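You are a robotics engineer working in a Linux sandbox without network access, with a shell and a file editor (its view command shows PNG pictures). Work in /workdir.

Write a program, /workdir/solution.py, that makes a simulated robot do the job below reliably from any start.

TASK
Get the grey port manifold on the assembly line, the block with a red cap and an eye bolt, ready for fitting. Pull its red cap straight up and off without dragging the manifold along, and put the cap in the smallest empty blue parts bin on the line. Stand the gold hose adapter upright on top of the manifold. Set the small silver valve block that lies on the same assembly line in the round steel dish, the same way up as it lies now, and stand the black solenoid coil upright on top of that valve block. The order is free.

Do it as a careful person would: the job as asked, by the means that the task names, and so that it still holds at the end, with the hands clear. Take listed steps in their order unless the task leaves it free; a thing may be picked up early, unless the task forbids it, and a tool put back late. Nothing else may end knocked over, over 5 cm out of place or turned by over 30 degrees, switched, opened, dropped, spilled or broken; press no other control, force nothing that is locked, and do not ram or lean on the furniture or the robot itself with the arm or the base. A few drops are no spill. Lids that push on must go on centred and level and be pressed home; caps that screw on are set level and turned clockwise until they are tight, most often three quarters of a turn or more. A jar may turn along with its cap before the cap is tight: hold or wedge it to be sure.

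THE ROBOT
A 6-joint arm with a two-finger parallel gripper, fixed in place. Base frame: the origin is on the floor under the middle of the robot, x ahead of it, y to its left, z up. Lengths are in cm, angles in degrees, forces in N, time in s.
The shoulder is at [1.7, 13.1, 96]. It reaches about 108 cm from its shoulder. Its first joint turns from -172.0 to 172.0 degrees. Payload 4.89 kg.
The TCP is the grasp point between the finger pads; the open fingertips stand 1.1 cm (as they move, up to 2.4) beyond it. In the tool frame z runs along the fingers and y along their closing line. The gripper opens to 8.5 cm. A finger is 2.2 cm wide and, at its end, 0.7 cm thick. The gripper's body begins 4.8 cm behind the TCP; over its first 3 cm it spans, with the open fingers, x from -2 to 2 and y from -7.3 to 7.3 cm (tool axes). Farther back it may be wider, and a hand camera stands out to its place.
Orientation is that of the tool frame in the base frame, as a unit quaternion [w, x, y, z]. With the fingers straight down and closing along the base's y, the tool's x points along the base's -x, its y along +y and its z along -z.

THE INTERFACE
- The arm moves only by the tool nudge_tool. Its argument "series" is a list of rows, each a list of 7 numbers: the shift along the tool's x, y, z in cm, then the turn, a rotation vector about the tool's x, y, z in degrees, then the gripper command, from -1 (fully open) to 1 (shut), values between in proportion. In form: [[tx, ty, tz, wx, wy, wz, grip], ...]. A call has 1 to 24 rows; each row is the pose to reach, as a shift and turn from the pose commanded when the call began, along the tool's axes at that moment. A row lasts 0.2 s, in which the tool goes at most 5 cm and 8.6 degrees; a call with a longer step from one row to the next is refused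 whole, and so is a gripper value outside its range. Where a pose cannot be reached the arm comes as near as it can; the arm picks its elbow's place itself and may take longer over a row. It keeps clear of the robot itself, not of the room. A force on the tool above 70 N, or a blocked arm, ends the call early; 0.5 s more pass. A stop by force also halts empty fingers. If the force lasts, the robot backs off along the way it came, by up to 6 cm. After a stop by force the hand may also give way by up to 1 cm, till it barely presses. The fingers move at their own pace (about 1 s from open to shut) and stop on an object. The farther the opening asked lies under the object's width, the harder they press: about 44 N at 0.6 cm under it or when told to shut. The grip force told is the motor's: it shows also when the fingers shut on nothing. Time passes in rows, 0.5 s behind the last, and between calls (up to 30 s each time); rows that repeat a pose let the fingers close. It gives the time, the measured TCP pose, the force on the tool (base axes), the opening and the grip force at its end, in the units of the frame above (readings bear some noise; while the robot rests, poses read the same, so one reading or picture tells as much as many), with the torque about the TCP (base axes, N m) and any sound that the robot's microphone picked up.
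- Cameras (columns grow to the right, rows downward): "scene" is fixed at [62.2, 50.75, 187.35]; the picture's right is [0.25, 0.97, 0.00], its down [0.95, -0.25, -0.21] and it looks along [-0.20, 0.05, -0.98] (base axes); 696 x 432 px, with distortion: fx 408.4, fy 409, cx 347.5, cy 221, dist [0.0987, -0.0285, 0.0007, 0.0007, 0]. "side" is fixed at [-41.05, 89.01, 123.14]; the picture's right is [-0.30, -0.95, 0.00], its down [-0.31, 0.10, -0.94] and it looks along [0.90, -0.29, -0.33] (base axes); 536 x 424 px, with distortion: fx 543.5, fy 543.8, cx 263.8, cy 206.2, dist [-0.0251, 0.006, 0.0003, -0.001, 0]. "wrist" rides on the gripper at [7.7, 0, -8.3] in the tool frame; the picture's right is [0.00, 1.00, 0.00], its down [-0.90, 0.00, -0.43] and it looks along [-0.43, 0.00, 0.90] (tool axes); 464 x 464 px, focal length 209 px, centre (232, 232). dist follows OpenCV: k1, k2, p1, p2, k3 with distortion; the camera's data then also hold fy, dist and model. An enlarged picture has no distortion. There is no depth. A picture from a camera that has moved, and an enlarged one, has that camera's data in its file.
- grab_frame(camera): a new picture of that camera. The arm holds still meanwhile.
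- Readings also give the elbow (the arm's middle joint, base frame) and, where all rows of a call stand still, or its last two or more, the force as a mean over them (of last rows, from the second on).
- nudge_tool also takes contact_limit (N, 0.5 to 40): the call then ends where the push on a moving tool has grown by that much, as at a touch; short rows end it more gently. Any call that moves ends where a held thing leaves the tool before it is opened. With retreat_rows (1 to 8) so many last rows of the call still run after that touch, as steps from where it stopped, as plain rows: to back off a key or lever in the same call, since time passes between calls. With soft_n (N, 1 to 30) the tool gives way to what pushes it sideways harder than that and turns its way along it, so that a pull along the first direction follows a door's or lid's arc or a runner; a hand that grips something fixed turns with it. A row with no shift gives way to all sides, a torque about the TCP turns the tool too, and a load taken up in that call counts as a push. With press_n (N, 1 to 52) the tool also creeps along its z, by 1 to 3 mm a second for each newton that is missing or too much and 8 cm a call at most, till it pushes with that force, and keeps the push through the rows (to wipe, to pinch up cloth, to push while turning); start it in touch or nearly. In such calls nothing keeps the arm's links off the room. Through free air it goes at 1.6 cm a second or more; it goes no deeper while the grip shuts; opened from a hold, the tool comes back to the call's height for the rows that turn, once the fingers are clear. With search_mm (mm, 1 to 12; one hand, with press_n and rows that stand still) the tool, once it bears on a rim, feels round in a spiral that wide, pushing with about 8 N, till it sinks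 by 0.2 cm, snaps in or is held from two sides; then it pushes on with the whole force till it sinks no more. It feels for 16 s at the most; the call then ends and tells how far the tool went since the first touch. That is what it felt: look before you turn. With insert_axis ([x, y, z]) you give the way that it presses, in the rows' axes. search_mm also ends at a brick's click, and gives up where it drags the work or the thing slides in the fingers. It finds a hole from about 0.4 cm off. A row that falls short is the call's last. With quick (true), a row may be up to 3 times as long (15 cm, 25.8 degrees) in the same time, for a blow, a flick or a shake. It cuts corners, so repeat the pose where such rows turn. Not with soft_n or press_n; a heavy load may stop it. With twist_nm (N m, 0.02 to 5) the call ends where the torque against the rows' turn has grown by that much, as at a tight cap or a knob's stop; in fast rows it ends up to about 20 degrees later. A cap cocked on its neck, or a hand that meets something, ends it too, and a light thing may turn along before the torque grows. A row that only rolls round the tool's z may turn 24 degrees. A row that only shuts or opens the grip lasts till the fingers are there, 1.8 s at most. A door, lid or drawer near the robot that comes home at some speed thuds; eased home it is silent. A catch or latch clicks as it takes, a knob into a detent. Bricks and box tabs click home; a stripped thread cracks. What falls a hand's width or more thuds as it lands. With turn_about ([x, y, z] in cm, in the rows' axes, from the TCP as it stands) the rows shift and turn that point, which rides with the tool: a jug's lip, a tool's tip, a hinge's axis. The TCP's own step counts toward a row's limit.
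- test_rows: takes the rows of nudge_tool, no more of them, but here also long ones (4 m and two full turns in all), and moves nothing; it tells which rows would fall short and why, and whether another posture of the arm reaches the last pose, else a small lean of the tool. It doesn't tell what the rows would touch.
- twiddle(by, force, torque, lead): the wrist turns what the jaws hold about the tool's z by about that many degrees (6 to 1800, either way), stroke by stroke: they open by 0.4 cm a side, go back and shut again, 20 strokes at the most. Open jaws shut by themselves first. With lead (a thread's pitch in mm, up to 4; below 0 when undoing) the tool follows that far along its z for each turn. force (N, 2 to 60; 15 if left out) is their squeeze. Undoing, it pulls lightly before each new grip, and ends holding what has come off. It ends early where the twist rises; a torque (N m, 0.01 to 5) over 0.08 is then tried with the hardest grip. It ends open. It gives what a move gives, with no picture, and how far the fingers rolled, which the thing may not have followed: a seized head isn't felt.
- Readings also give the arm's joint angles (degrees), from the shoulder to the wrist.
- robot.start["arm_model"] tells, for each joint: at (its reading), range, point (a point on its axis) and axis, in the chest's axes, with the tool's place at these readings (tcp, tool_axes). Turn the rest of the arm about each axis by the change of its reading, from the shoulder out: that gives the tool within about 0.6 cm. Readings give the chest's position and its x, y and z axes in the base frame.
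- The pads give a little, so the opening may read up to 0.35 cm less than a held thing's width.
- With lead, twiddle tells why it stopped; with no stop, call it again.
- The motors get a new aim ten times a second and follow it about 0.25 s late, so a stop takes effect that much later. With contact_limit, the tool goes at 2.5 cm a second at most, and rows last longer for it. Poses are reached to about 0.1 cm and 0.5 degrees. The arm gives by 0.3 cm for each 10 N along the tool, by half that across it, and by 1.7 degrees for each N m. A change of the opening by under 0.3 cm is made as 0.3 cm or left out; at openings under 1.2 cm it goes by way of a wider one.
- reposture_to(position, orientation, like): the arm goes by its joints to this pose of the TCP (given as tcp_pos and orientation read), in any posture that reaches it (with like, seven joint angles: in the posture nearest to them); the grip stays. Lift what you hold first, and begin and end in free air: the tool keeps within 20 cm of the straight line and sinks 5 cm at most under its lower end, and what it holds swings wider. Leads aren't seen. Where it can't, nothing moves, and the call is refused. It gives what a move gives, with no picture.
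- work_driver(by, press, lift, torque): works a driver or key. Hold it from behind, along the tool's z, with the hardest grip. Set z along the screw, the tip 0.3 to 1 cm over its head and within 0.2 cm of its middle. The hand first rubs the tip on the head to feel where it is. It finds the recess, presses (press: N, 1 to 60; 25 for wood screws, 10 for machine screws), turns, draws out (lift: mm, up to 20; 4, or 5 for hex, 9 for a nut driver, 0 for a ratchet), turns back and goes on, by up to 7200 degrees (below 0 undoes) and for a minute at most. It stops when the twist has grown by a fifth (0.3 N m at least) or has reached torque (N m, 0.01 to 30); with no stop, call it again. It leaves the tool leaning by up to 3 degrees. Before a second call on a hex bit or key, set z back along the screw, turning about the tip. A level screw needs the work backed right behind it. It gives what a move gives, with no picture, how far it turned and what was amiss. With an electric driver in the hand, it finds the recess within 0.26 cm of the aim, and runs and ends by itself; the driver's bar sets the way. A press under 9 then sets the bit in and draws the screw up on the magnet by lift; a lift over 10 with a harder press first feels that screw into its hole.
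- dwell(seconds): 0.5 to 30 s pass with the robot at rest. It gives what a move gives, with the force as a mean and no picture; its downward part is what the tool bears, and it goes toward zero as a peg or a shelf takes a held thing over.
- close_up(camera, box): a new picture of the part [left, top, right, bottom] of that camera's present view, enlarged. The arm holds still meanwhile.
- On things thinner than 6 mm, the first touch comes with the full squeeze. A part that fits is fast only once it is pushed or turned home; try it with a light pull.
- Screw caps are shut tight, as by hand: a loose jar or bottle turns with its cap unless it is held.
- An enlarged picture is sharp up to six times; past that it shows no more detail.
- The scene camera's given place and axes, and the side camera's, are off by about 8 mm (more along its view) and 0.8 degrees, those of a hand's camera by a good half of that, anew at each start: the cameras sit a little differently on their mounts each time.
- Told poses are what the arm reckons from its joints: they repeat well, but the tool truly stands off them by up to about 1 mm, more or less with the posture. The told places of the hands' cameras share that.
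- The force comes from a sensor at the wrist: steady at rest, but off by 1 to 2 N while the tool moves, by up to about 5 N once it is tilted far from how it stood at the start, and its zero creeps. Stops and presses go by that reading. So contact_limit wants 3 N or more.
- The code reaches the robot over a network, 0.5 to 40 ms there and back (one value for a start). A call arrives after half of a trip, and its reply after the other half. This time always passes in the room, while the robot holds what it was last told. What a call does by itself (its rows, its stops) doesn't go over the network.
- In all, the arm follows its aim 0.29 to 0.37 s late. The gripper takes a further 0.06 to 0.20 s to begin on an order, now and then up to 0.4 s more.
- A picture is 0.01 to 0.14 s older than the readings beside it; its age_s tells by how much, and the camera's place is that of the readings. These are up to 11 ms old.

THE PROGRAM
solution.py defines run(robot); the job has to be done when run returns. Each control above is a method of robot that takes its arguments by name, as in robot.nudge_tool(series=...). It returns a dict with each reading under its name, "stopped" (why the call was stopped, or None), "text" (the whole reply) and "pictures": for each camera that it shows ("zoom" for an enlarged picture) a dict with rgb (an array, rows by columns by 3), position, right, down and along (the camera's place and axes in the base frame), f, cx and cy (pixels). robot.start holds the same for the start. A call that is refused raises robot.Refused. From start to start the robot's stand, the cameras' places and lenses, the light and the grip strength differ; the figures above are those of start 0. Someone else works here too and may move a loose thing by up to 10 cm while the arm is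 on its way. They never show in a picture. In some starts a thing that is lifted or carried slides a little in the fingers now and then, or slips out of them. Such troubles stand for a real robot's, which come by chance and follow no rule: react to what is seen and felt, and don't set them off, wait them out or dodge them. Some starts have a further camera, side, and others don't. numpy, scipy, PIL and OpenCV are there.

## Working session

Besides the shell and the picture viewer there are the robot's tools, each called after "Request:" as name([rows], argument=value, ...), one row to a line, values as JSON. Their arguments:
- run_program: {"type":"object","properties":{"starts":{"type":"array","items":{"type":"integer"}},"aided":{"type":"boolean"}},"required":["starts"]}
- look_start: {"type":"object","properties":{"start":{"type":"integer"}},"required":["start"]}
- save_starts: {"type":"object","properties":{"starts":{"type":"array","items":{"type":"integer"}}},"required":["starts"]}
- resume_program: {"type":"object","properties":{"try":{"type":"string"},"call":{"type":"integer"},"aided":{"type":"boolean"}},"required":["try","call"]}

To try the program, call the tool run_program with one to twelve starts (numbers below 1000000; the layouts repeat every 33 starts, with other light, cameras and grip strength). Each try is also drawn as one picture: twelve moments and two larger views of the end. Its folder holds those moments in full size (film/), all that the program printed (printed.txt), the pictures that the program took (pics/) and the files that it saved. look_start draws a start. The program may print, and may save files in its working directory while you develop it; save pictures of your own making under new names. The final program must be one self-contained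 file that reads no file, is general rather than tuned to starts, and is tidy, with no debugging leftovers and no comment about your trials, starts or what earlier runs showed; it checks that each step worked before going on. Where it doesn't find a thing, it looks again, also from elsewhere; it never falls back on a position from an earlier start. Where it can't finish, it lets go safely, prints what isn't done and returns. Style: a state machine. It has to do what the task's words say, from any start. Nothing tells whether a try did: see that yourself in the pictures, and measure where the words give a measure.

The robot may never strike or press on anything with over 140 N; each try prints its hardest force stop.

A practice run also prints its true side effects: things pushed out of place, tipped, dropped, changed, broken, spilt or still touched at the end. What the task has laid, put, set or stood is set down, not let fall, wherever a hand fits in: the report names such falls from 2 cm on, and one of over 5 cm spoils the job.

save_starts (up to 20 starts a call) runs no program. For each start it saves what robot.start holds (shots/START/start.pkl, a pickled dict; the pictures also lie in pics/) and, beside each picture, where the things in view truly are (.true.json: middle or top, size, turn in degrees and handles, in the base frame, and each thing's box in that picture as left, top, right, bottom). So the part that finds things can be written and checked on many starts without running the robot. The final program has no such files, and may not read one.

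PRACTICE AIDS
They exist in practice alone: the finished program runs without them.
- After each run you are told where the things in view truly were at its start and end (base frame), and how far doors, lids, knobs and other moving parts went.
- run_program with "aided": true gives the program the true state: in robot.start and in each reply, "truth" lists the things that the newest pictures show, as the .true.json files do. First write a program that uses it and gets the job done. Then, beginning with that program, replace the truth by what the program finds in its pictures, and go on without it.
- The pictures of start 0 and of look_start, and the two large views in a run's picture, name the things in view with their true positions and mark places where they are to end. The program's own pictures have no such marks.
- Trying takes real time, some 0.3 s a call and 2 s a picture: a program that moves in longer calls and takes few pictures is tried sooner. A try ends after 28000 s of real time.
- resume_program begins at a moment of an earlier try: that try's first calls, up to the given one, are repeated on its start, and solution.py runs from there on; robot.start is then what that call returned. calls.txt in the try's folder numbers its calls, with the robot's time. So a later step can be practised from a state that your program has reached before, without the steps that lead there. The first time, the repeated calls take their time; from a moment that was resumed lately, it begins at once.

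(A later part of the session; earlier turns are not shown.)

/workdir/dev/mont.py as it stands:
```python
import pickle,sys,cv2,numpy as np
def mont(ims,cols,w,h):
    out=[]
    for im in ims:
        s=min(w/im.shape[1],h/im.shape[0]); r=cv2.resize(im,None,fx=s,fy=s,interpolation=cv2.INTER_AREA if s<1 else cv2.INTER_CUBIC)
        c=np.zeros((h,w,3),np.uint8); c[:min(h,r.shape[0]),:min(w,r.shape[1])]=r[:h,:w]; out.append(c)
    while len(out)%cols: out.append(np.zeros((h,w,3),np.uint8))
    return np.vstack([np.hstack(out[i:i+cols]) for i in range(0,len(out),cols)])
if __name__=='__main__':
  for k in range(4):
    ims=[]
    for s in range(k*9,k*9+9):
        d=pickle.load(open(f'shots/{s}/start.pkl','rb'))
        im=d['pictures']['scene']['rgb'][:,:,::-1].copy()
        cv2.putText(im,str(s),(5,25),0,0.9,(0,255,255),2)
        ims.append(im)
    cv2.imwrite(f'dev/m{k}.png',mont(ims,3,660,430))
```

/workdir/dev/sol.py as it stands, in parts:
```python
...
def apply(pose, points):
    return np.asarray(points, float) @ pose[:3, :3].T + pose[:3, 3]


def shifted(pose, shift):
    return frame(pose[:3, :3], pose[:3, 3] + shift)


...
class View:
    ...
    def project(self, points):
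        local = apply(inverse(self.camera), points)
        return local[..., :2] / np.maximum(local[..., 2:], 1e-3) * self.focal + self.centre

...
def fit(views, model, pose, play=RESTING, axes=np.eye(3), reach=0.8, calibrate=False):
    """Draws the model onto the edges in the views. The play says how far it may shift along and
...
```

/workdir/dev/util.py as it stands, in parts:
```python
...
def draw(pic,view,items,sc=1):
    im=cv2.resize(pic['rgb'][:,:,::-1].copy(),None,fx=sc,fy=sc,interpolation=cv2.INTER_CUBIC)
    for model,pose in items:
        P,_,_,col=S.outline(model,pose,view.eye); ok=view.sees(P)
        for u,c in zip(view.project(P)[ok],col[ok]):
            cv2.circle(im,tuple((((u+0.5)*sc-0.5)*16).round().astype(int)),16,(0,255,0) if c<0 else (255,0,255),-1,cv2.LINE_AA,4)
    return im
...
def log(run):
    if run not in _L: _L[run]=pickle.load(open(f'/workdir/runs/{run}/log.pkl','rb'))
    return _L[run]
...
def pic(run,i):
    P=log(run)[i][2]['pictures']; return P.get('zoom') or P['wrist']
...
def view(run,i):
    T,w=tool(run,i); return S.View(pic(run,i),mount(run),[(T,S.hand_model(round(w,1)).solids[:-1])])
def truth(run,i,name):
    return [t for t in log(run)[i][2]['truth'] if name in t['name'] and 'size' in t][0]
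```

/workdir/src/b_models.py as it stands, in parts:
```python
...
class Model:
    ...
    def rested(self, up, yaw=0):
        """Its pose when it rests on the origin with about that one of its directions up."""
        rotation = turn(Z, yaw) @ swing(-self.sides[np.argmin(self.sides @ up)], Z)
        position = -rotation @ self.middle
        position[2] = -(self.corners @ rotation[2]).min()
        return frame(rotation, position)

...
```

```bash
cd /workdir && cat src/g_mission.py
```

```text
# ---------------------------------------------------------------------------------- the job

MOST_SETBACKS = 8   # in one job, before it is given up


class State(Enum):
    FIND_MANIFOLD = auto()
    MAP_LINE = auto()
    CALIBRATE = auto()
    SURVEY = auto()
    CHOOSE_BIN = auto()
    NEXT_JOB = auto()
    LOCATE = auto()
    APPROACH = auto()
    GRIP = auto()
    LIFT = auto()
    CARRY = auto()
    SET_DOWN = auto()
    RELEASE = auto()
    RECOVER = auto()
    FINISH = auto()
    DONE = auto()


class Mission:
    """The state machine. Each state is a method that checks its work and returns the next state."""

    def __init__(self, robot):
        self.arm, self.refused = Arm(robot), robot.Refused
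        self.line = self.planner = None
        self.manifold, self.cap, self.bin = Thing(MANIFOLD), Thing(CAP), Thing(None)
        self.parts = adapter, coil, block, dish = [Thing(m) for m in (ADAPTER, COIL, BLOCK, DISH)]
        uncap = Job("the red cap into the smallest empty bin", self.cap, self.bin,
                    list(itertools.product((0, -1.2, 1.2), repeat=2)), np.inf, upright=False)
        lay = Job("the valve block into the dish", block, dish, [(0, 0)], 2.2)
        self.jobs = [
            uncap,
            Job("the adapter onto the manifold", adapter, self.manifold, [(2.4, 0)], 2.0,
                after=uncap),
            lay,
            Job("the coil onto the valve block", coil, block, [(0, 0)], 1.3, yaw_step=90,
                after=lay)]
        self.agenda = self.jobs + self.jobs[:-1]    # the second round checks that all still holds
        self.job = self.goals = self.grasp = self.goal = self.load = self.hover = None
        self.blue_spots, self.failed_grips = [], []
        self.setbacks, self.failed_state = Counter(), None

    def run(self):
        state = State.FIND_MANIFOLD
        while state is not State.DONE:
            try:
                state = getattr(self, state.name.lower())()
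            except (Trouble, self.refused) as trouble:
                print(f"Setback in {state.name}: {trouble}.")
                state = self.after_setback(state)
        undone = [job.words for job in self.jobs if not job.done]
        print("Not done: " + "; ".join(undone) + "." if undone else "All done.")

    def after_setback(self, state):
        self.setbacks[state] += 1
        self.failed_state = state
        if state is State.FINISH:
            return State.DONE
        if self.job:
            self.job.setbacks += 1
            return State.RECOVER if self.job.setbacks < MOST_SETBACKS + 4 else State.FINISH
        if self.setbacks[state] < 3:
            return state
        without = {State.SURVEY: State.CHOOSE_BIN, State.CHOOSE_BIN: State.NEXT_JOB}
        return without.get(state, State.FINISH)

    # ------------------------------------------------------------------ looking and moving

    def follow_load(self):
        if self.load:
            self.load.pose = self.arm.pose @ self.grasp.hold

    def look(self, point=None, radius=None, at=None):
        """A view in which the hand, and the known things but the one looked at, are screens."""
        self.follow_load()
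        screens = [(self.arm.pose, hand_model(round(self.arm.opening, 1)).solids[:-1])]
        screens += self.line.screens(at) if self.line else []
        return View(self.arm.picture(point, radius), self.arm.mount, screens)

    def look_at(self, thing):
        return self.look(thing.centre, thing.model.radius + 1.5, thing)

    def travel(self, goal):
        self.arm.open_to(FULL_OPENING)
        self.arm.move(*self.planner.route(goal))

    def recognise(self, thing, least_share=0.4, any_way_round=True):
        """Whether the thing shows from here where it should be; if so, its pose is refined."""
        view = self.look_at(thing)
        fits = [fit([view], thing.model, spun(thing.pose, turn(Z, yaw), thing.centre))
                for yaw in range(0, 360, thing.model.likeness if any_way_round else 360)]
        best = max(fits, key=lambda f: f.evidence + 5 * (f is fits[0]))
        if best.score < GOOD_FIT or best.share < least_share:
            return False
        self.line.relocate(thing, best.pose)
        return True

    def confirm(self, thing):
        """Goes to see whether the thing is still where it was."""
        if not thing.fallen:
            for viewpoint in itertools.islice(self.planner.viewpoints(thing.centre, 27, thing), 2):
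                self.travel(viewpoint)
                if self.recognise(thing):
                    return True
        return False

    def seek(self, thing):
        """Searches ever wider round where the thing was, each time from another viewpoint."""
        model, views, guesses = thing.model, [], []
        viewpoints = self.planner.viewpoints(thing.centre, 32)
        for viewpoint, reach in zip(viewpoints, (14, 14, 14, 22, 30, 45)):
            self.travel(viewpoint)
            views = views[-1:] + [self.look(thing.centre, reach + 3, thing)]
            places = self.line.places(thing.centre, reach, thing)
            guesses = guesses[-6:] + search(views[-1], model, model.stances(model.ups), places)
            fits = [self.pin_down(views, thing, guess) for guess in guesses if len(views) == 2]
            fits = [f for f in fits if f.score > GOOD_FIT and f.share > 0.35]
            if fits:
                pose = max(fits, key=lambda f: f.evidence * (1 + 0.05 * f.pose[2, 2])).pose
                flipped = spun(pose, turn(pose[:3, 1], 180), apply(pose, model.middle))
                if model.reversible and apart(flipped, thing.pose)[1] < apart(pose, thing.pose)[1]:
                    pose = flipped
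                return self.line.relocate(thing, pose)
        raise Trouble(f"the {model.name} is not to be found")

    def pin_down(self, views, thing, guess):
        """The fit from the guess on; the thing rests flat unless it clearly leans on something."""
        model = thing.model
        if not model.pinches:
            return fit(views, model, guess)
        leaning = fit(views, model, guess, FREE)
        floor = self.line.floor(apply(leaning.pose, [model.middle]), thing)[0]
        resting = fit(views, model, model.settled(leaning.pose, floor))
        return resting if resting.score > leaning.score - 0.08 else leaning

    def find_again(self, thing):
        """Looks for the thing where it was, then where its carrier has gone, then all round."""
        if self.confirm(thing):
            return
        for carrier in self.line.things:
            if carrier.bears(thing):
                self.find_again(carrier)
                if self.confirm(thing):
                    return
        self.seek(thing)

    # ------------------------------------------------------------------ getting to know the line

    def find_manifold(self):
        """Looks round from on high for a red spot with a manifold under it."""
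        arm, tilt = self.arm, 5 + 10 * self.setbacks[State.FIND_MANIFOLD]
        height = max(arm.pose[2, 3], arm.robot.start["chest position"][2] + 22)
        arm.move(shifted(arm.pose, (height - arm.pose[2, 3]) * Z))
        arm.open_to(FULL_OPENING)
        first = heading(arm.pose[:3, 3])
        for bearing in [first] + sorted(range(-120, 121, 40), key=lambda b: abs(b - first)):
            way = [frame(hand_rotation(b, tilt), turn(Z, b) @ (55, 0, height))
                   for b in np.linspace(heading(arm.pose[:3, 3]), bearing, 6)[1:]]
            if arm.can_follow(*way):
                arm.move(*way)
                view = self.look()
                if any(self.manifold_under(view, blob) for blob in view.blobs("red", 25)[:6]):
                    return State.MAP_LINE
        raise Trouble("no manifold with a red cap is in sight")

    def manifold_under(self, view, blob):
        """Whether a close look shows the red patch to be the manifold's cap."""
        ray, distance = view.ray(blob.mean(axis=0)), 2.9 * view.focal / np.sqrt(len(blob))
        if distance < 15 or ray[2] > -0.4:
            return False
        close = self.look(view.eye + distance * ray, 15)
        stances = [frame(s[:3, :3], -s[:3, :3] @ (PORT + CAP.middle)) for s in MANIFOLD.stances()]
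        places = view.eye + np.outer(distance * np.arange(0.7, 1.5, 0.01), ray)
        fits = [fit([close], MANIFOLD, guess, UPRIGHT)
                for guess in search(close, MANIFOLD, stances, places)]
        fits = [f for f in fits if f.score > GOOD_FIT and f.share > 0.6]
        if fits:
            self.manifold.pose = max(fits, key=lambda f: f.score).pose
        return bool(fits)

    def map_line(self):
        """Finds how the belt runs and how far back it is free, still from on high."""
        centre, height, views = self.manifold.centre, self.arm.pose[2, 3], []
        offset = 12 + 5 * self.setbacks[State.MAP_LINE]
        for swerve in (60, 0, -60):
            place = centre - offset * turn(Z, heading(centre) + swerve)[:, 0]
            viewpoint = frame(hand_rotation(heading(centre), 5), (*place[:2], height))
            if self.arm.can_follow(viewpoint):
                self.arm.move(viewpoint)
            views.append(self.look())
        self.line = Line(views, self.manifold)
        self.planner = Planner(self.arm, self.line)
        return State.CALIBRATE

    def calibrate(self):
        """Finds how the camera truly sits on the hand, from several views of the manifold."""
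        manifold, views = self.manifold, []
        if self.setbacks[State.CALIBRATE]:
            self.seek(manifold)
        for viewpoint in itertools.islice(self.planner.viewpoints(manifold.centre, 26), 5):
            self.travel(viewpoint)
            views.append(self.look_at(manifold))
        pose = fit(views, MANIFOLD, manifold.pose, UPRIGHT, reach=1.6, calibrate=True).pose
        if len(views) < 3 or min(rate([v], MANIFOLD, pose).score for v in views) < GOOD_FIT:
            raise Trouble("the views of the manifold do not agree")
        self.arm.mount, self.line.pose[2, 3] = views[0].mount, pose[2, 3]
        manifold.pose, self.cap.pose = pose, pose @ frame(position=PORT)
        self.line.things.append(self.cap)
        return State.SURVEY

    def survey(self):
        """Goes along the line, as far as the arm reaches, to find the other things and the bins."""
        line, again = self.line, self.setbacks[State.SURVEY]
        for point in self.sweep(again):
            view = self.look()
            for part in self.parts:
                if part not in line.things:
                    self.spot(part, view, line.places(point, 26))
            self.note_blue(view)
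        missing = [part.model.name for part in self.parts if part not in line.things]
        if missing:
            raise Trouble("not found: " + ", ".join(missing))
        return State.CHOOSE_BIN

    def sweep(self, again):
        """Takes the camera from stretch to stretch of the belt, and yields the middle of each."""
        line = self.line
        for along in np.arange(-140, 140, 28) + 14 * again:
            point = apply(line.pose, (line.depth / 2, along, 0))
            viewpoint = self.arm.aimed(point, 42, line.facing + (0, 25, -25)[again], 10 + 8 * again)
            if self.planner.reachable(viewpoint):
                self.travel(viewpoint)
                yield point

    def spot(self, part, view, places):
        """Notes the part as found if the view suggests it and a close look bears that out."""
        guesses = search(view, part.model, part.model.stances(), places, keep=4)
        fits = sorted((fit([view], part.model, guess) for guess in guesses), key=lambda f: -f.score)
        for rough in fits[:2]:
            part.pose = rough.pose
            if rough.score > 0.45 and self.recognise(part, least_share=0.7):
                self.line.things.append(part)
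                return

    def note_blue(self, view):
        for blob in view.blobs("blue", 300):
            ray = view.ray(blob.mean(axis=0))
            spot = view.eye + ray * (self.line.pose[2, 3] + 4 - view.eye[2]) / min(ray[2], -0.1)
            if 0 < apply(inverse(self.line.pose), spot)[0] < self.line.depth + 20:
                self.blue_spots.append(spot)

    def choose_bin(self):
        """Measures each blue bin, looks into it, and takes the smallest empty one."""
        if self.setbacks[State.CHOOSE_BIN]:
            self.blue_spots = []
            for _ in self.sweep(self.setbacks[State.CHOOSE_BIN]):
                self.note_blue(self.look())
        bins, empties = [], []
        for spot in self.blue_spots:
            if all(norm(spot - other.centre) > other.model.radius for other in bins):
                views = []
                for viewpoint in itertools.islice(self.planner.viewpoints(spot, 36), 3):
                    self.travel(viewpoint)
                    views.append(self.look(spot, 20))
                found = measure_bin(views, spot, self.line.pose[2, 3])
                if found:
                    bins.append(found)
                    empties += [found] if looks_empty(views, found) else []
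        if not empties:
            raise Trouble("there is no empty blue bin within reach")
        smallest = min(empties, key=lambda thing: thing.model.radius)
        self.bin.model, self.bin.pose = smallest.model, smallest.pose
        self.line.things += [self.bin] + [other for other in bins if other is not smallest]
        return State.NEXT_JOB

    # ------------------------------------------------------------------ moving one thing

    def next_job(self):
        while self.agenda:
            job = self.job = self.agenda.pop(0)
            ready = job.after is None or job.after.done or job.done
            if ready and job.thing in self.line.things and job.carrier in self.line.things:
                self.failed_grips = []
                return State.LOCATE
        return State.FINISH

    def locate(self):
        """Looks at the carrier and the thing; if it is not in place, plans how to take it."""
        job, thing = self.job, self.job.thing
        if job.setbacks >= MOST_SETBACKS:
            return State.NEXT_JOB
        job.done = False
        self.find_again(job.carrier)
        if not (job.set_down and self.recognise(thing)):
            self.find_again(thing)
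        job.done = job.set_down and job.in_place()
        if job.done or any(thing.bears(other) for other in self.line.things):
            return State.NEXT_JOB
        if job.set_down:
            job.set_down = False
            job.setbacks += 1
        self.goals = job.goals()
        self.grasp = self.planner.transfer(thing, self.goals, self.failed_grips)
        if self.grasp is None:
            job.setbacks += 1
            self.goals = self.planner.parking(thing)
            self.grasp = self.planner.transfer(thing, self.goals, self.failed_grips)
        if self.grasp is None:
            raise Trouble(f"there is no way to take the {thing.model.name}")
        return State.APPROACH

    def approach(self):
        """Comes in by stages, and looks at each whether the thing is still there."""
        arm, thing, grasp = self.arm, self.job.thing, self.grasp
        self.travel(backed(grasp.tool(thing.pose), STAND_OFF))
        arm.open_to(min(grasp.width + TAKING_SPARE, FULL_OPENING))
        depth = fingertip(arm.opening) - apply(grasp.hold, thing.model.corners)[:, 2].min()
        for distance in (depth + 0.7, 0):
            if not self.recognise(thing, least_share=0.25, any_way_round=False):
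                raise Trouble(f"the {thing.model.name} is no longer where it was")
            arm.move(backed(grasp.tool(thing.pose), distance), pace=0.5, contact_limit=5)
        seen = fit([self.look_at(thing)], thing.model, thing.pose, UPRIGHT)
        if seen.score < GOOD_FIT or apart(seen.pose, thing.pose)[0] > 1:
            raise Trouble(f"the {thing.model.name} is not between the fingers")
        return State.GRIP

    def grip(self):
        arm = self.arm
        arm.open_to(0)
        if abs(arm.opening - self.grasp.width) > 0.8:
            raise Trouble(f"the fingers did not close on the {self.job.thing.model.name}")
        arm.held_width, self.load = arm.opening, self.job.thing
        return State.LIFT

    def lift(self):
        """Lifts slowly and straight up, which also pulls the cap off."""
        arm, before = self.arm, self.arm.force[2]
        arm.move(shifted(arm.pose, (2.5 if self.load is self.cap else 1.7) * Z), pace=0.25)
        if self.load is self.cap and before - arm.force[2] > 8:
            raise Trouble("the cap does not come off")
        return State.CARRY

    def carry(self):
        """Brings the thing over its goal, and checks from there that the carrier has stayed."""
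        self.follow_load()
        self.goal, _ = self.planner.best_goal(self.load, self.grasp, self.goals)
        if self.goal is None:
            raise Trouble(f"there is no way to set the {self.load.model.name} down")
        way = self.planner.route(shifted(self.grasp.tool(self.goal), 2 * Z), self.load)
        self.arm.move(*way[:-1], pace=2.0)
        carrier = self.goals.carrier
        if carrier is not self.line:
            if rate([self.look_at(carrier)], carrier.model, carrier.pose).score < 0.45:
                raise Trouble(f"the {carrier.model.name} is no longer where it was")
        return State.SET_DOWN

    def set_down(self):
        """Sees how the thing sits in the fingers now, and lowers it until it touches."""
        arm, thing, self.hover = self.arm, self.load, self.arm.pose
        view = self.look_at(thing)
        seen = fit([view], thing.model, thing.pose, (1, 0.1, 1, 0, 10, 0), arm.pose[:3, :3])
        if seen.score > max(GOOD_FIT, rate([view], thing.model, thing.pose).score + 0.15):
            self.grasp.hold = inverse(arm.pose) @ seen.pose
        tool, before = self.grasp.tool(self.goal), np.inf
        arm.move(shifted(tool, (arm.pose[2, 3] - tool[2, 3]) * Z), pace=1.0)
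        for _ in range(4):
            if not arm.feel(shifted(tool, -1.5 * Z), pace=0.5, contact_limit=4.5):
                break
            early = arm.pose[2, 3] - tool[2, 3]
            if early < 0.4 or before - 0.2 < early < 2.3:   # an early touch has to repeat
                return State.RELEASE
            before = early
        raise Trouble(f"the {thing.model.name} did not touch down where it should")

    def release(self):
        self.load.pose, self.load = self.goal, None
        self.job.set_down = self.goals.carrier is self.job.carrier
        self.let_go()
        self.arm.move(backed(self.arm.pose, STAND_OFF), pace=1.0)
        return State.LOCATE

    def let_go(self):
        self.arm.open_to(min(self.grasp.width + LEAVING_SPARE, FULL_OPENING))

    def recover(self):
        """Sets down what is held, or notes where it fell, and backs off for a fresh look."""
        arm, held = self.arm, self.arm.settle()
        if self.failed_state in (State.APPROACH, State.GRIP):
            self.failed_grips.append(self.grasp.tool(self.job.thing.pose))
        self.follow_load()
        if held and self.load and self.failed_state in (State.CARRY, State.SET_DOWN):
            if self.failed_state is State.SET_DOWN:
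                arm.move(self.hover, pace=1.0)
            if self.goals.carrier is not self.line:
                self.goals = self.planner.parking(self.load)
                return State.CARRY
        if held and self.load:
            arm.feel(shifted(arm.pose, -20 * Z), pace=0.5, contact_limit=4.5)
        if self.load:
            thing, self.load = self.load, None
            floor = self.line.floor(thing.centre[None], thing)[0]
            thing.pose, thing.fallen = thing.model.settled(thing.pose, floor), True
        if held:
            self.let_go()
        if arm.pose[2, 3] < self.line.pose[2, 3] + 16:
            arm.feel(backed(arm.pose, STAND_OFF), contact_limit=15)
        return State.LOCATE

    def finish(self):
        """Takes the hand up and away from the work."""
        if self.line:
            along = apply(inverse(self.line.pose), self.arm.pose[:3, 3])[1]
            point = apply(self.line.pose, (0, along, 32))
            self.travel(frame(hand_rotation(self.line.facing, 10), point))
        return State.DONE


def run(robot):
    Mission(robot).run()
```

```bash
cd /workdir && cat dev/build.sh dev/mk.sh dev/util.py dev/ed.py; ls dev; cat dev/rec.py 2>/dev/null | head -80
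```

```text
#!/bin/bash
cd /workdir; cat src/[a-y]_*.py > dev/sol.py
#!/bin/bash
# mk.sh [extra hook file]: development build with recorder
cd /workdir; dev/build.sh; cat dev/sol.py dev/wrap.py $1 > solution.py; python3 -c "import solution"; wc -l dev/sol.py
import sys,pickle,re; sys.path.insert(0,'/workdir/dev')
import numpy as np,cv2
np.set_printoptions(precision=2,suppress=True,linewidth=160)
import sol as S
from mont import mont
NAMES={'port manifold':'MANIFOLD','port cap':'CAP','hose adapter':'ADAPTER','new solenoid coil':'COIL','valve block':'BLOCK','steel parts dish':'DISH'}
def tpose(t):
    R=S.turn(S.Z,t['yaw']); p=np.array([*t['centre'][:2],t['foot_top_z'][0]])
    if t['name']=='new solenoid coil': p=p+R@[0,0.6,0]
    return S.frame(R,p)
def draw(pic,view,items,sc=1):
    im=cv2.resize(pic['rgb'][:,:,::-1].copy(),None,fx=sc,fy=sc,interpolation=cv2.INTER_CUBIC)
    for model,pose in items:
        P,_,_,col=S.outline(model,pose,view.eye); ok=view.sees(P)
        for u,c in zip(view.project(P)[ok],col[ok]):
            cv2.circle(im,tuple((((u+0.5)*sc-0.5)*16).round().astype(int)),16,(0,255,0) if c<0 else (255,0,255),-1,cv2.LINE_AA,4)
    return im
def drawsolids(im,view,pose,solids,sc=1):
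    for s in solids:
        for a,b,_,_ in s.edges():
            P=S.apply(pose,np.linspace(a,b,12)); loc=S.apply(S.inverse(view.camera),P); u=view.project(P)[loc[:,2]>1]
            if len(u)>1: cv2.polylines(im,[(np.clip(u,-3000,3000)*sc).round().astype(np.int32)],False,(0,255,255),1,cv2.LINE_AA)
    return im
def txt(im,s): cv2.putText(im,s,(5,20),0,0.6,(0,0,255),2); return im
_L={}
def log(run):
    if run not in _L: _L[run]=pickle.load(open(f'/workdir/runs/{run}/log.pkl','rb'))
    return _L[run]
def mount(run):
    l=[l for l in open(f'/workdir/runs/{run}/events.txt') if l.startswith('  mount')][-1]
    v=np.array(re.findall(r'-?\d+\.\d*',l),float); return S.frame(S.turn(v[3:6],1),v[:3])
def pic(run,i):
    P=log(run)[i][2]['pictures']; return P.get('zoom') or P['wrist']
def tool(run,i):
    while 'tcp_pos' not in log(run)[i][2]: i-=1
    d=log(run)[i][2]; return S.frame(S.Rotation.from_quat(np.roll(d['orientation'],-1)).as_matrix(),d['tcp_pos']),d['grip_width']
def view(run,i):
    T,w=tool(run,i); return S.View(pic(run,i),mount(run),[(T,S.hand_model(round(w,1)).solids[:-1])])
def truth(run,i,name):
    return [t for t in log(run)[i][2]['truth'] if name in t['name'] and 'size' in t][0]
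def sub(p,a,b):
    p='/workdir/src/'+p; s=open(p).read(); assert s.count(a)>=1,(p,a); open(p,'w').write(s.replace(a,b))
def cut(p,a,b,new):
    p='/workdir/src/'+p; s=open(p).read(); i=s.index(a); j=s.index(b,i) if b else len(s); open(p,'w').write(s[:i]+new+s[j:])
a.png
aided1.py
b.png
build.sh
ed.py
ev.py
jumps.py
lib0.py
m0.png
m1.png
m2.png
m3.png
mk.sh
mont.py
mount2.npy
ms.png
mw.png
show.py
showlog.py
sol.py
summ.py
summ2.py
t1.py
t2.py
t3.py
t4.py
t5.py
t6.py
t7.py
tri.py
txt.py
util.py
wrap.py
```

```bash
cd /workdir && ls runs | tail -20; cat runs/015_start12/events.txt | tail -60; cat runs/015_start12/printed.txt
```

```text
007_start14
007_start15
007_start16
007_start7
007_start8
007_start9
008_start15
009_start15
010_start2
011_start2
012_start2
013_start2
014_start0
014_start1
014_start11
014_start15
015_start1
015_start11
015_start12
015_start15
    fit[270] solenoid coil v2 s 0.55 sh 1.00 ev 19 at [54.95 46.24 79.57] yaw 143 tilt 87 err [-0.45  0.46  0.1 ] dyaw -1 ttilt 90
    fit[270] solenoid coil v2 s 0.52 sh 1.00 ev 9 at [55.03 45.9  80.04] yaw 141 tilt 90 err [-0.51  0.19  0.44] dyaw -3 ttilt 90
    fit[270] solenoid coil v2 s 0.76 sh 1.00 ev 60 at [51.79 42.02 79.59] yaw 143 tilt 87 err [-0.53  0.42 -1.07] dyaw -1 ttilt 90
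    fit[270] solenoid coil v2 s 0.27 sh 1.00 ev -53 at [51.47 41.47 81.19] yaw 139 tilt 90 err [-0.74 -0.26  0.39] dyaw -5 ttilt 90
    fit[270] solenoid coil v2 s 0.76 sh 1.00 ev 60 at [54.95 46.13 79.86] yaw -37 tilt 93 err [-0.53  0.42 -1.07] dyaw 179 ttilt 90
    fit[270] solenoid coil v2 s 0.26 sh 1.00 ev -54 at [54.85 45.42 81.19] yaw -41 tilt 90 err [-0.74 -0.26  0.39] dyaw 175 ttilt 90
    fit[270] solenoid coil v2 s 0.64 sh 1.00 ev 39 at [51.79 42.02 79.58] yaw -96 tilt 87 err [-1.    0.74 -0.46] dyaw 120 ttilt 90
    fit[270] solenoid coil v2 s 0.55 sh 1.00 ev 13 at [51.73 41.88 80.04] yaw -122 tilt 90 err [-0.98  0.57 -0.16] dyaw 94 ttilt 90
    fit[270] solenoid coil v2 s 0.65 sh 1.00 ev 46 at [53.1  43.8  77.32] yaw 55 tilt 6 err [-0.12 -0.01 -0.3 ] dyaw -89 ttilt 90
    fit[270] solenoid coil v2 s 0.56 sh 1.00 ev 19 at [53.   43.74 77.84] yaw 57 tilt 0 err [-0.4  -0.28  0.24] dyaw -87 ttilt 90
    fit[270] solenoid coil v2 s 0.82 sh 1.00 ev 108 at [54.97 46.17 79.78] yaw -151 tilt 92 err [-0.04  0.04 -0.49] dyaw 65 ttilt 90
    fit[270] solenoid coil v2 s 0.68 sh 1.00 ev 58 at [54.91 46.07 80.04] yaw 150 tilt 90 err [-0.07 -0.07 -0.16] dyaw 6 ttilt 90
    fit[270] solenoid coil v2 s 0.56 sh 1.00 ev 14 at [52.98 43.83 76.99] yaw 143 tilt 13 err [-0.14  0.98 -0.8 ] dyaw -1 ttilt 90
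    fit[270] solenoid coil v2 s 0.54 sh 1.00 ev 9 at [53.   43.7  77.84] yaw 144 tilt 0 err [-0.55  0.49  0.24] dyaw 0 ttilt 90
  !! Trouble('there is no way to take the solenoid coil')
[270] t=245.9 cpu=41 recover solenoid coil tcp [ 52.68  32.45 102.54] ang [100.   5.  -0.] w 8.52 F [ 0.  -0.9 -0.5]
[271] t=253.7 cpu=41 locate solenoid coil tcp [ 52.67  32.46 102.54] ang [100.   5.  -0.] w 8.52 F [ 0.2 -1.  -0.1]
    fit[275] valve block v1 s 0.97 sh 1.00 ev 122 at [59.11 26.68 79.24] yaw 60 tilt 0 err [-0.09 -0.12 -0.16] dyaw -0 ttilt 0
    fit[275] valve block v1 s 0.96 sh 1.00 ev 98 at [59.11 26.69 79.24] yaw -120 tilt 0 err [-0.09 -0.11 -0.16] dyaw 180 ttilt 0
    fit[279] solenoid coil v1 s 0.95 sh 1.00 ev 65 at [51.85 41.97 79.64] yaw 29 tilt 88 err [ 0.   -0.03 -0.49] dyaw -115 ttilt 90
    fit[279] solenoid coil v1 s 0.24 sh 1.00 ev -34 at [55.77 42.7  79.64] yaw 131 tilt 88 err [-0.21  0.68 -0.49] dyaw -13 ttilt 90
    fit[279] solenoid coil v1 s 0.82 sh 1.00 ev 47 at [55.02 46.11 79.64] yaw -151 tilt 88 err [-0.94  0.72 -0.49] dyaw 65 ttilt 90
    fit[279] solenoid coil v1 s 0.40 sh 1.00 ev -17 at [52.03 45.72 79.64] yaw -62 tilt 88 err [-0.2  -0.06 -0.49] dyaw 154 ttilt 90
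  !! Trouble('there is no way to take the solenoid coil')
[279] t=259.5 cpu=42 recover solenoid coil tcp [51.03 41.94 96.88] ang [45. 10.  0.] w 8.52 F [ 0.3 -1.5 -0.5]
[280] t=262.6 cpu=42 locate solenoid coil tcp [51.01 41.93 96.9 ] ang [45. 10.  0.] w 8.52 F [ 0.3 -1.5 -0.4]
    fit[284] valve block v1 s 0.98 sh 1.00 ev 139 at [59.15 26.63 79.24] yaw 59 tilt 0 err [-0.05 -0.17 -0.16] dyaw -1 ttilt 0
    fit[284] valve block v1 s 0.97 sh 1.00 ev 114 at [59.16 26.64 79.24] yaw -121 tilt 0 err [-0.04 -0.16 -0.16] dyaw 179 ttilt 0
    fit[288] solenoid coil v1 s 0.97 sh 1.00 ev 67 at [51.84 42.01 79.64] yaw 29 tilt 88 err [-0.01  0.01 -0.49] dyaw -115 ttilt 90
    fit[288] solenoid coil v1 s 0.25 sh 1.00 ev -34 at [55.75 42.74 79.64] yaw 131 tilt 88 err [-0.23  0.71 -0.49] dyaw -13 ttilt 90
    fit[288] solenoid coil v1 s 0.81 sh 1.00 ev 46 at [55.   46.15 79.64] yaw -151 tilt 88 err [-0.96  0.75 -0.49] dyaw 65 ttilt 90
    fit[288] solenoid coil v1 s 0.40 sh 1.00 ev -17 at [52.02 45.75 79.64] yaw -62 tilt 88 err [-0.21 -0.03 -0.49] dyaw 154 ttilt 90
  !! Trouble('there is no way to take the solenoid coil')
[288] t=267.6 cpu=43 recover solenoid coil tcp [51.06 41.89 96.96] ang [45. 10. -0.] w 8.52 F [ 0.3 -1.1 -0.6]
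[289] t=270.8 cpu=43 locate solenoid coil tcp [51.06 41.87 96.95] ang [45. 10. -0.] w 8.52 F [ 0.3 -0.9 -0.3]
    fit[293] valve block v1 s 0.98 sh 1.00 ev 121 at [59.17 26.62 79.24] yaw 60 tilt 0 err [-0.03 -0.18 -0.16] dyaw -0 ttilt 0
    fit[293] valve block v1 s 0.97 sh 1.00 ev 97 at [59.17 26.63 79.24] yaw -120 tilt 0 err [-0.03 -0.17 -0.16] dyaw 180 ttilt 0
    fit[297] solenoid coil v1 s 0.95 sh 1.00 ev 65 at [51.86 41.99 79.64] yaw 29 tilt 88 err [ 0.01 -0.01 -0.49] dyaw -115 ttilt 90
    fit[297] solenoid coil v1 s 0.34 sh 1.00 ev -21 at [54.73 42.32 79.64] yaw 119 tilt 88 err [-0.88  0.66 -0.49] dyaw -25 ttilt 90
    fit[297] solenoid coil v1 s 0.82 sh 1.00 ev 46 at [55.02 46.13 79.64] yaw -151 tilt 88 err [-0.94  0.73 -0.49] dyaw 65 ttilt 90
    fit[297] solenoid coil v1 s 0.39 sh 1.00 ev -18 at [52.04 45.73 79.64] yaw -62 tilt 88 err [-0.19 -0.05 -0.49] dyaw 154 ttilt 90
  !! Trouble('there is no way to take the solenoid coil')
[297] t=275.8 cpu=43 recover solenoid coil tcp [51.11 41.96 96.9 ] ang [45. 10.  0.] w 8.52 F [ 0.3 -1.3 -0.3]
[298] t=278.8 cpu=43 locate solenoid coil tcp [51.13 41.94 96.9 ] ang [45. 10.  0.] w 8.52 F [ 0.3 -1.3 -0.4]
[298] t=278.8 cpu=43 next_job solenoid coil tcp [51.13 41.94 96.9 ] ang [45. 10.  0.] w 8.52 F [ 0.3 -1.3 -0.4]
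[298] t=278.8 cpu=43 locate red cap tcp [51.13 41.94 96.9 ] ang [45. 10.  0.] w 8.52 F [ 0.3 -1.3 -0.4]
    fit[303] parts bin v1 s 1.00 sh 1.00 ev 57 at [29.06 86.25 77.84] yaw 45 tilt 0 err [ 0.06 -0.05 -0.33] dyaw -0 ttilt 0
    fit[304] red cap v1 s 1.00 sh 1.00 ev 57 at [29.   86.16 78.14] yaw 30 tilt 0 err [-0.   -0.04 -0.16] dyaw -0 ttilt 0
[304] t=284.2 cpu=44 next_job red cap tcp [26.8  84.1  97.89] ang [45. 10.  0.] w 8.52 F [-0.1 -1.3 -0.8]
[304] t=284.2 cpu=44 locate hose adapter tcp [26.8  84.1  97.89] ang [45. 10.  0.] w 8.52 F [-0.1 -1.3 -0.8]
    fit[309] manifold v1 s 0.93 sh 1.00 ev 92 at [33.21 61.4  77.84] yaw 45 tilt 0 err [ 0.01 -0.1  -0.16] dyaw -0 ttilt 0
    fit[310] hose adapter v1 s 1.00 sh 0.88 ev 68 at [34.95 63.05 83.44] yaw -13 tilt 0 err [ 0.05 -0.05 -0.16] dyaw -60 ttilt 0
[310] t=287.2 cpu=44 next_job hose adapter tcp [ 30.84  59.27 100.82] ang [45. 10.  0.] w 8.52 F [ 0.1 -0.7 -0.4]
[310] t=287.2 cpu=44 locate valve block tcp [ 30.84  59.27 100.82] ang [45. 10.  0.] w 8.52 F [ 0.1 -0.7 -0.4]
    fit[315] steel dish v1 s 1.00 sh 0.93 ev 118 at [59.31 26.73 77.84] yaw 0 tilt 0 err [-0.09 -0.17 -0.19] dyaw -45 ttilt 0
    fit[316] valve block v1 s 0.98 sh 1.00 ev 123 at [59.16 26.69 79.24] yaw 60 tilt 0 err [-0.04 -0.11 -0.16] dyaw -0 ttilt 0
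    fit[316] valve block v1 s 0.97 sh 1.00 ev 99 at [59.16 26.7  79.24] yaw -120 tilt 0 err [-0.04 -0.1  -0.16] dyaw 180 ttilt 0
[316] t=292.6 cpu=44 next_job valve block tcp [56.96 24.43 97.18] ang [45. 10. -0.] w 8.52 F [ 0.6 -0.9 -0.3]
[316] t=292.6 cpu=44 finish valve block tcp [56.96 24.43 97.18] ang [45. 10. -0.] w 8.52 F [ 0.6 -0.9 -0.3]
end t=294.9 calls 318 pics 76 cpu 44
Setback in CARRY: it slipped out of the fingers.
Setback in LOCATE: there is no way to take the solenoid coil.
Setback in LOCATE: there is no way to take the solenoid coil.
Setback in LOCATE: there is no way to take the solenoid coil.
Setback in LOCATE: there is no way to take the solenoid coil.
Not done: the coil onto the valve block.
```

```bash
cd /workdir && cat dev/wrap.py dev/show.py dev/t7.py; grep -n "bays\|mount" runs/015_start12/events.txt | head; grep -n "slipped" -B3 -A12 runs/015_start12/events.txt | head -60
```

```text
# ======== development recorder (not part of the final program)
import pickle, time, traceback
np.set_printoptions(precision=2, suppress=True, linewidth=200)
LOG = []; EV = []; TRUTH = {}; CUR = {}
TN = {'manifold':'port manifold','red cap':'port cap','hose adapter':'hose adapter','solenoid coil':'new solenoid coil','valve block':'valve block','steel dish':'steel parts dish','parts bin':'parts bin'}
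def ev(*a): EV.append(' '.join(str(x) for x in a))
class Rec:
    def __init__(s, robot):
        s.r = robot; s.start = robot.start; s.Refused = robot.Refused; s.n = 0; s.t = 0; s.note(robot.start); LOG.append(('start', {}, robot.start, ''))
    def note(s, d):
        for t in d.get('truth') or []:
            if 'size' in t: TRUTH[t['name']] = t
    def __getattr__(s, name):
        def f(**kw):
            if 'HOOK' in globals(): kw = HOOK(s, name, kw) or kw
            d = getattr(s.r, name)(**kw); s.n += 1; s.note(d); s.t = d.get('time_s', s.t)
            if name == 'nudge_tool': d = dict(d, pictures={})
            LOG.append((name, kw, d, CUR.get('state')))
            if d.get('stopped'): ev(f'  [{s.n}] stop: {d["stopped"][:70]} tcp {d["tcp_pos"]} F {d["contact_force"]}')
            return d
        return f
def err(model, pose):
    t = TRUTH.get(TN[model.name])
    if not t: return ''
    c = apply(pose, model.middle + (np.array([0, -0.6, 0]) if model is COIL else 0)) if model is not MANIFOLD else apply(pose, (0, 0, 2.8))
    return f"err {c - t['centre']} dyaw {wrapped(heading(pose[:3,0]) - t['yaw']):.0f} ttilt {t['tilt']}"
_fit = fit
def fit(views, model, pose, *a, **k):
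    r = _fit(views, model, pose, *a, **k)
    ev(f"    fit[{len(LOG)-1}] {model.name} v{len(views)} s {r.score:.2f} sh {r.share:.2f} ev {r.evidence:.0f} at {r.pose[:3,3]} yaw {heading(r.pose[:3,0]):.0f} tilt {angle(r.pose[:3,2],Z):.0f} {err(model, r.pose)}")
    return r
_rate = rate
def rate(views, model, pose):
    r = _rate(views, model, pose)
    import sys
    who = sys._getframe(1).f_code.co_name
    if who in ('carry', 'set_down'): ev(f"    rate[{len(LOG)-1}] {who} {model.name} s {r.score:.2f} sh {r.share:.2f} {err(model, pose)}")
    return r
def run(robot):
    rec = Rec(robot); m = Mission(rec); CUR['m'] = m
    def wrap(name):
        f = getattr(m, name)
        def g():
            CUR['state'] = name; ev(f'[{rec.n}] t={rec.t} cpu={time.process_time()-t0:.0f} {name} {m.job.thing.model.name if m.job else ""} tcp {m.arm.pose[:3,3]} ang {hand_angles(m.arm.pose).round(0)} w {m.arm.opening} F {m.arm.force}')
            try: return f()
            except Exception as e:
                ev('  !!', repr(e)); raise
            finally:
                if name == 'map_line' and m.line: ev('  line', m.line.pose[:3,3], 'facing', round(m.line.facing,1), 'depth', m.line.depth, 'bays', len(m.line.bays))
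                if name == 'calibrate': ev('  mount', m.arm.mount[:3,3], turn_vector(m.arm.mount[:3,:3]))
                if name == 'choose_bin' and m.bin: ev('  bin', np.ptp(m.bin.model.corners,axis=0), m.bin.pose[:3,3], heading(m.bin.pose[:3,0]), 'spots', np.array(m.blue_spots).round(0).tolist())
        setattr(m, name, g)
    for s in State:
        if hasattr(m, s.name.lower()): wrap(s.name.lower())
    t0 = time.process_time()
    try: m.run()
    except Exception:
        ev(traceback.format_exc()); print(traceback.format_exc()[-600:])
    finally:
        ev(f'end t={rec.t} calls {rec.n} pics {sum(bool(l[2].get("pictures")) for l in LOG)} cpu {time.process_time()-t0:.0f}')
        open('events.txt', 'w').write('\n'.join(EV) + '\n'); pickle.dump(LOG, open('log.pkl', 'wb'))
# show.py run idx... : montage of logged pictures (the nearest earlier picture)
from util import *
L=pickle.load(open(f'runs/{sys.argv[1]}/log.pkl','rb'))
ims=[]
for i in map(int,sys.argv[2:]):
    while not L[i][2].get('pictures'): i-=1
    P=L[i][2]['pictures']; p=P.get('zoom') or P['wrist']
    ims.append(txt(p['rgb'][:,:,::-1].copy(),str(i)))
cv2.imwrite('dev/a.png',mont(ims,min(4,len(ims)),400,400))
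from util import *
run=sys.argv[1]
L=pickle.load(open(f'runs/{run}/log.pkl','rb')); last=None
for i in range(int(sys.argv[2]),min(len(L),int(sys.argv[3]))):
    n,kw,d,st=L[i]
    for t in d.get('truth') or []:
        if sys.argv[4] in t['name'] and 'size' in t:
            s=f"{t['centre']} yaw {t['yaw']} tilt {t['tilt']} z {t['foot_top_z']}"
            if s!=last: print(i,st,n,d.get('time_s'),d.get('tcp_pos'),'w',d.get('grip_width'),'F',d.get('contact_force'),'|',s,'|',(d.get('stopped') or '')[:60])
            last=s
21:  line [25.37 53.29 77.72] facing 45.0 depth 32 bays 70
24:  mount [-0.07 -0.12  0.48] [-0.3  -0.02 -0.08]
155-[251] t=222.8 cpu=33 lift solenoid coil tcp [49.14 39.8  80.91] ang [46.  5. -0.] w 5.59 F [ 0.5 -0.7 -0.3]
156-[252] t=225.0 cpu=33 carry solenoid coil tcp [49.17 39.8  82.55] ang [46.  5. -0.] w 5.59 F [-0.1 -0.4 -4.3]
157-  [255] stop: stopped in row 7: the held thing left the tool; the commanded pose is  tcp [52.62, 35.49, 89.39] F [-0.1, -0.6, -0.6]
158:  !! Trouble('it slipped out of the fingers')
159-[255] t=227.1 cpu=33 recover solenoid coil tcp [52.62 35.49 89.39] ang [50.  5.  0.] w 0.56 F [-0.1 -0.6 -0.6]
160-[257] t=234.4 cpu=33 locate solenoid coil tcp [52.15 34.79 99.36] ang [50.  5.  0.] w 0.0 F [ 0.  -1.1 -1. ]
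161-    fit[262] valve block v1 s 0.98 sh 1.00 ev 137 at [59.15 26.68 79.24] yaw 59 tilt 0 err [-0.05 -0.12 -0.16] dyaw -1 ttilt 0
162-    fit[262] valve block v1 s 0.97 sh 1.00 ev 114 at [59.15 26.69 79.24] yaw -121 tilt 0 err [-0.05 -0.11 -0.16] dyaw 179 ttilt 0
163-    fit[270] solenoid coil v2 s 0.76 sh 1.00 ev 60 at [51.79 42.02 79.59] yaw 143 tilt 87 err [-0.53  0.42 -1.07] dyaw -1 ttilt 90
164-    fit[270] solenoid coil v2 s 0.26 sh 1.00 ev -54 at [51.47 41.47 81.19] yaw 139 tilt 90 err [-0.74 -0.26  0.39] dyaw -5 ttilt 90
165-    fit[270] solenoid coil v2 s 0.77 sh 1.00 ev 61 at [54.94 46.14 79.86] yaw -37 tilt 93 err [-0.53  0.42 -1.07] dyaw 179 ttilt 90
166-    fit[270] solenoid coil v2 s 0.26 sh 1.00 ev -55 at [54.85 45.42 81.19] yaw -41 tilt 90 err [-0.74 -0.26  0.39] dyaw 175 ttilt 90
167-    fit[270] solenoid coil v2 s 0.82 sh 1.00 ev 108 at [54.97 46.17 79.77] yaw -153 tilt 91 err [-0.03  0.04 -0.49] dyaw 63 ttilt 90
168-    fit[270] solenoid coil v2 s 0.68 sh 1.00 ev 57 at [54.91 46.07 80.04] yaw 150 tilt 90 err [-0.07 -0.07 -0.16] dyaw 6 ttilt 90
169-    fit[270] solenoid coil v2 s 0.55 sh 1.00 ev 19 at [51.85 42.08 79.84] yaw -37 tilt 93 err [-0.45  0.46  0.1 ] dyaw 179 ttilt 90
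170-    fit[270] solenoid coil v2 s 0.52 sh 1.00 ev 7 at [51.75 41.87 80.04] yaw -39 tilt 90 err [-0.51  0.19  0.44] dyaw 177 ttilt 90
```

```bash
cd /workdir && export PYTHONPATH=/workdir/dev:$PYTHONPATH && python3 -c "
from util import *
r='015_start12'
for i in (266,270,279):
    print(i,truth(r,i,'new solenoid'))
print(log(r)[270][2].keys())
for t in log(r)[270][2]['truth']: print(t['name'], t.get('centre'), t.get('size'), t.get('yaw'))
"
```

```text
266 {'name': 'new solenoid coil', 'centre': [53.9, 43.7, 80.2], 'size': [4.4, 5.6, 5.2], 'yaw': 144.0, 'tilt': 90, 'foot_top_z': [78.0, 82.4]}
270 {'name': 'new solenoid coil', 'centre': [53.9, 43.7, 80.2], 'size': [4.4, 5.6, 5.2], 'yaw': 144.0, 'tilt': 90, 'foot_top_z': [78.0, 82.4]}
279 {'name': 'new solenoid coil', 'centre': [53.9, 43.7, 80.2], 'size': [4.4, 5.6, 5.2], 'yaw': 144.0, 'tilt': 90, 'foot_top_z': [78.0, 82.4]}
dict_keys(['stopped', 'text', '1.73 times; it has an f, cx and cy of its own', 'truth', 'pictures'])
port manifold [33.2, 61.5, 80.8] [12.0, 9.0, 5.6] 45.0
port cap [29.0, 86.2, 79.4] [3.3, 3.2, 2.2] 30.0
parts bin [29.0, 86.3, 81.0] [12.5, 17.0, 6.0] 45.0
hose adapter [34.9, 63.1, 85.5] [3.1, 2.7, 3.8] 47.0
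valve block [59.2, 26.8, 81.9] [7.0, 5.0, 5.0] 60.0
steel parts dish [59.4, 26.9, 80.1] [15.0, 14.6, 4.2] 45.0
new solenoid coil [53.9, 43.7, 80.2] [4.4, 5.6, 5.2] 144.0
ring spanner [66.7, 41.9, 78.5] [23.0, 3.2, 1.1] 115.0
ball bearing [60.6, 55.8, 78.9] [7.2, 7.2, 1.7] 45.0
assembly line stop button [25.1, 33.6, 76.5] None None
lifting eye bolt [30.9, 59.2, 85.6] [5.8, 2.6, 7.9] 45.0
pump body [82.6, 54.3, 90.7] [16.4, 25.0, 25.5] -45.0
```

```bash
cd /workdir && export PYTHONPATH=/workdir/dev:$PYTHONPATH && dev/build.sh && cat > dev/t8.py <<'E'
from util import *
r='015_start12'
vs=[view(r,i) for i in (266,270,279)]
M=S.COIL
# start: lying with X up
best=None
for up in (S.X,-S.X):
  for yaw in range(0,360,10):
    p=M.rested(up,yaw); p=S.shifted(p,(53.4,44.1,77.84))
    f=S.fit(vs[:2],M,p)
    if best is None or f.score>best.score: best=f
print(best.score,best.pose)
free=S.fit(vs[:2],M,best.pose,S.FREE); print(free.score,free.pose)
ims=[]
for i,v in zip((266,270,279),vs):
    for pose in (best.pose,free.pose):
        c=v.project(S.apply(pose,M.middle)); sc=3 if i!=279 else 1
        im=draw(pic(r,i),v,[(M,pose)],sc)
        if sc>1:
            x,y=(c*sc).astype(int); im=im[max(0,y-200):y+200,max(0,x-200):x+200]
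        ims.append(im)
cv2.imwrite('dev/a.png',mont(ims,2,500,500))
E
python3 dev/t8.py
```

```text
0.6935952302325786 [[-0.   -0.81 -0.59 54.88]
 [ 0.    0.59 -0.81 46.09]
 [ 1.   -0.    0.   80.04]
 [ 0.    0.    0.    1.  ]]
0.8194848592952289 [[-0.02 -0.79 -0.61 54.98]
 [-0.01  0.61 -0.79 46.17]
 [ 1.   -0.01 -0.02 79.77]
 [ 0.    0.    0.    1.  ]]
```

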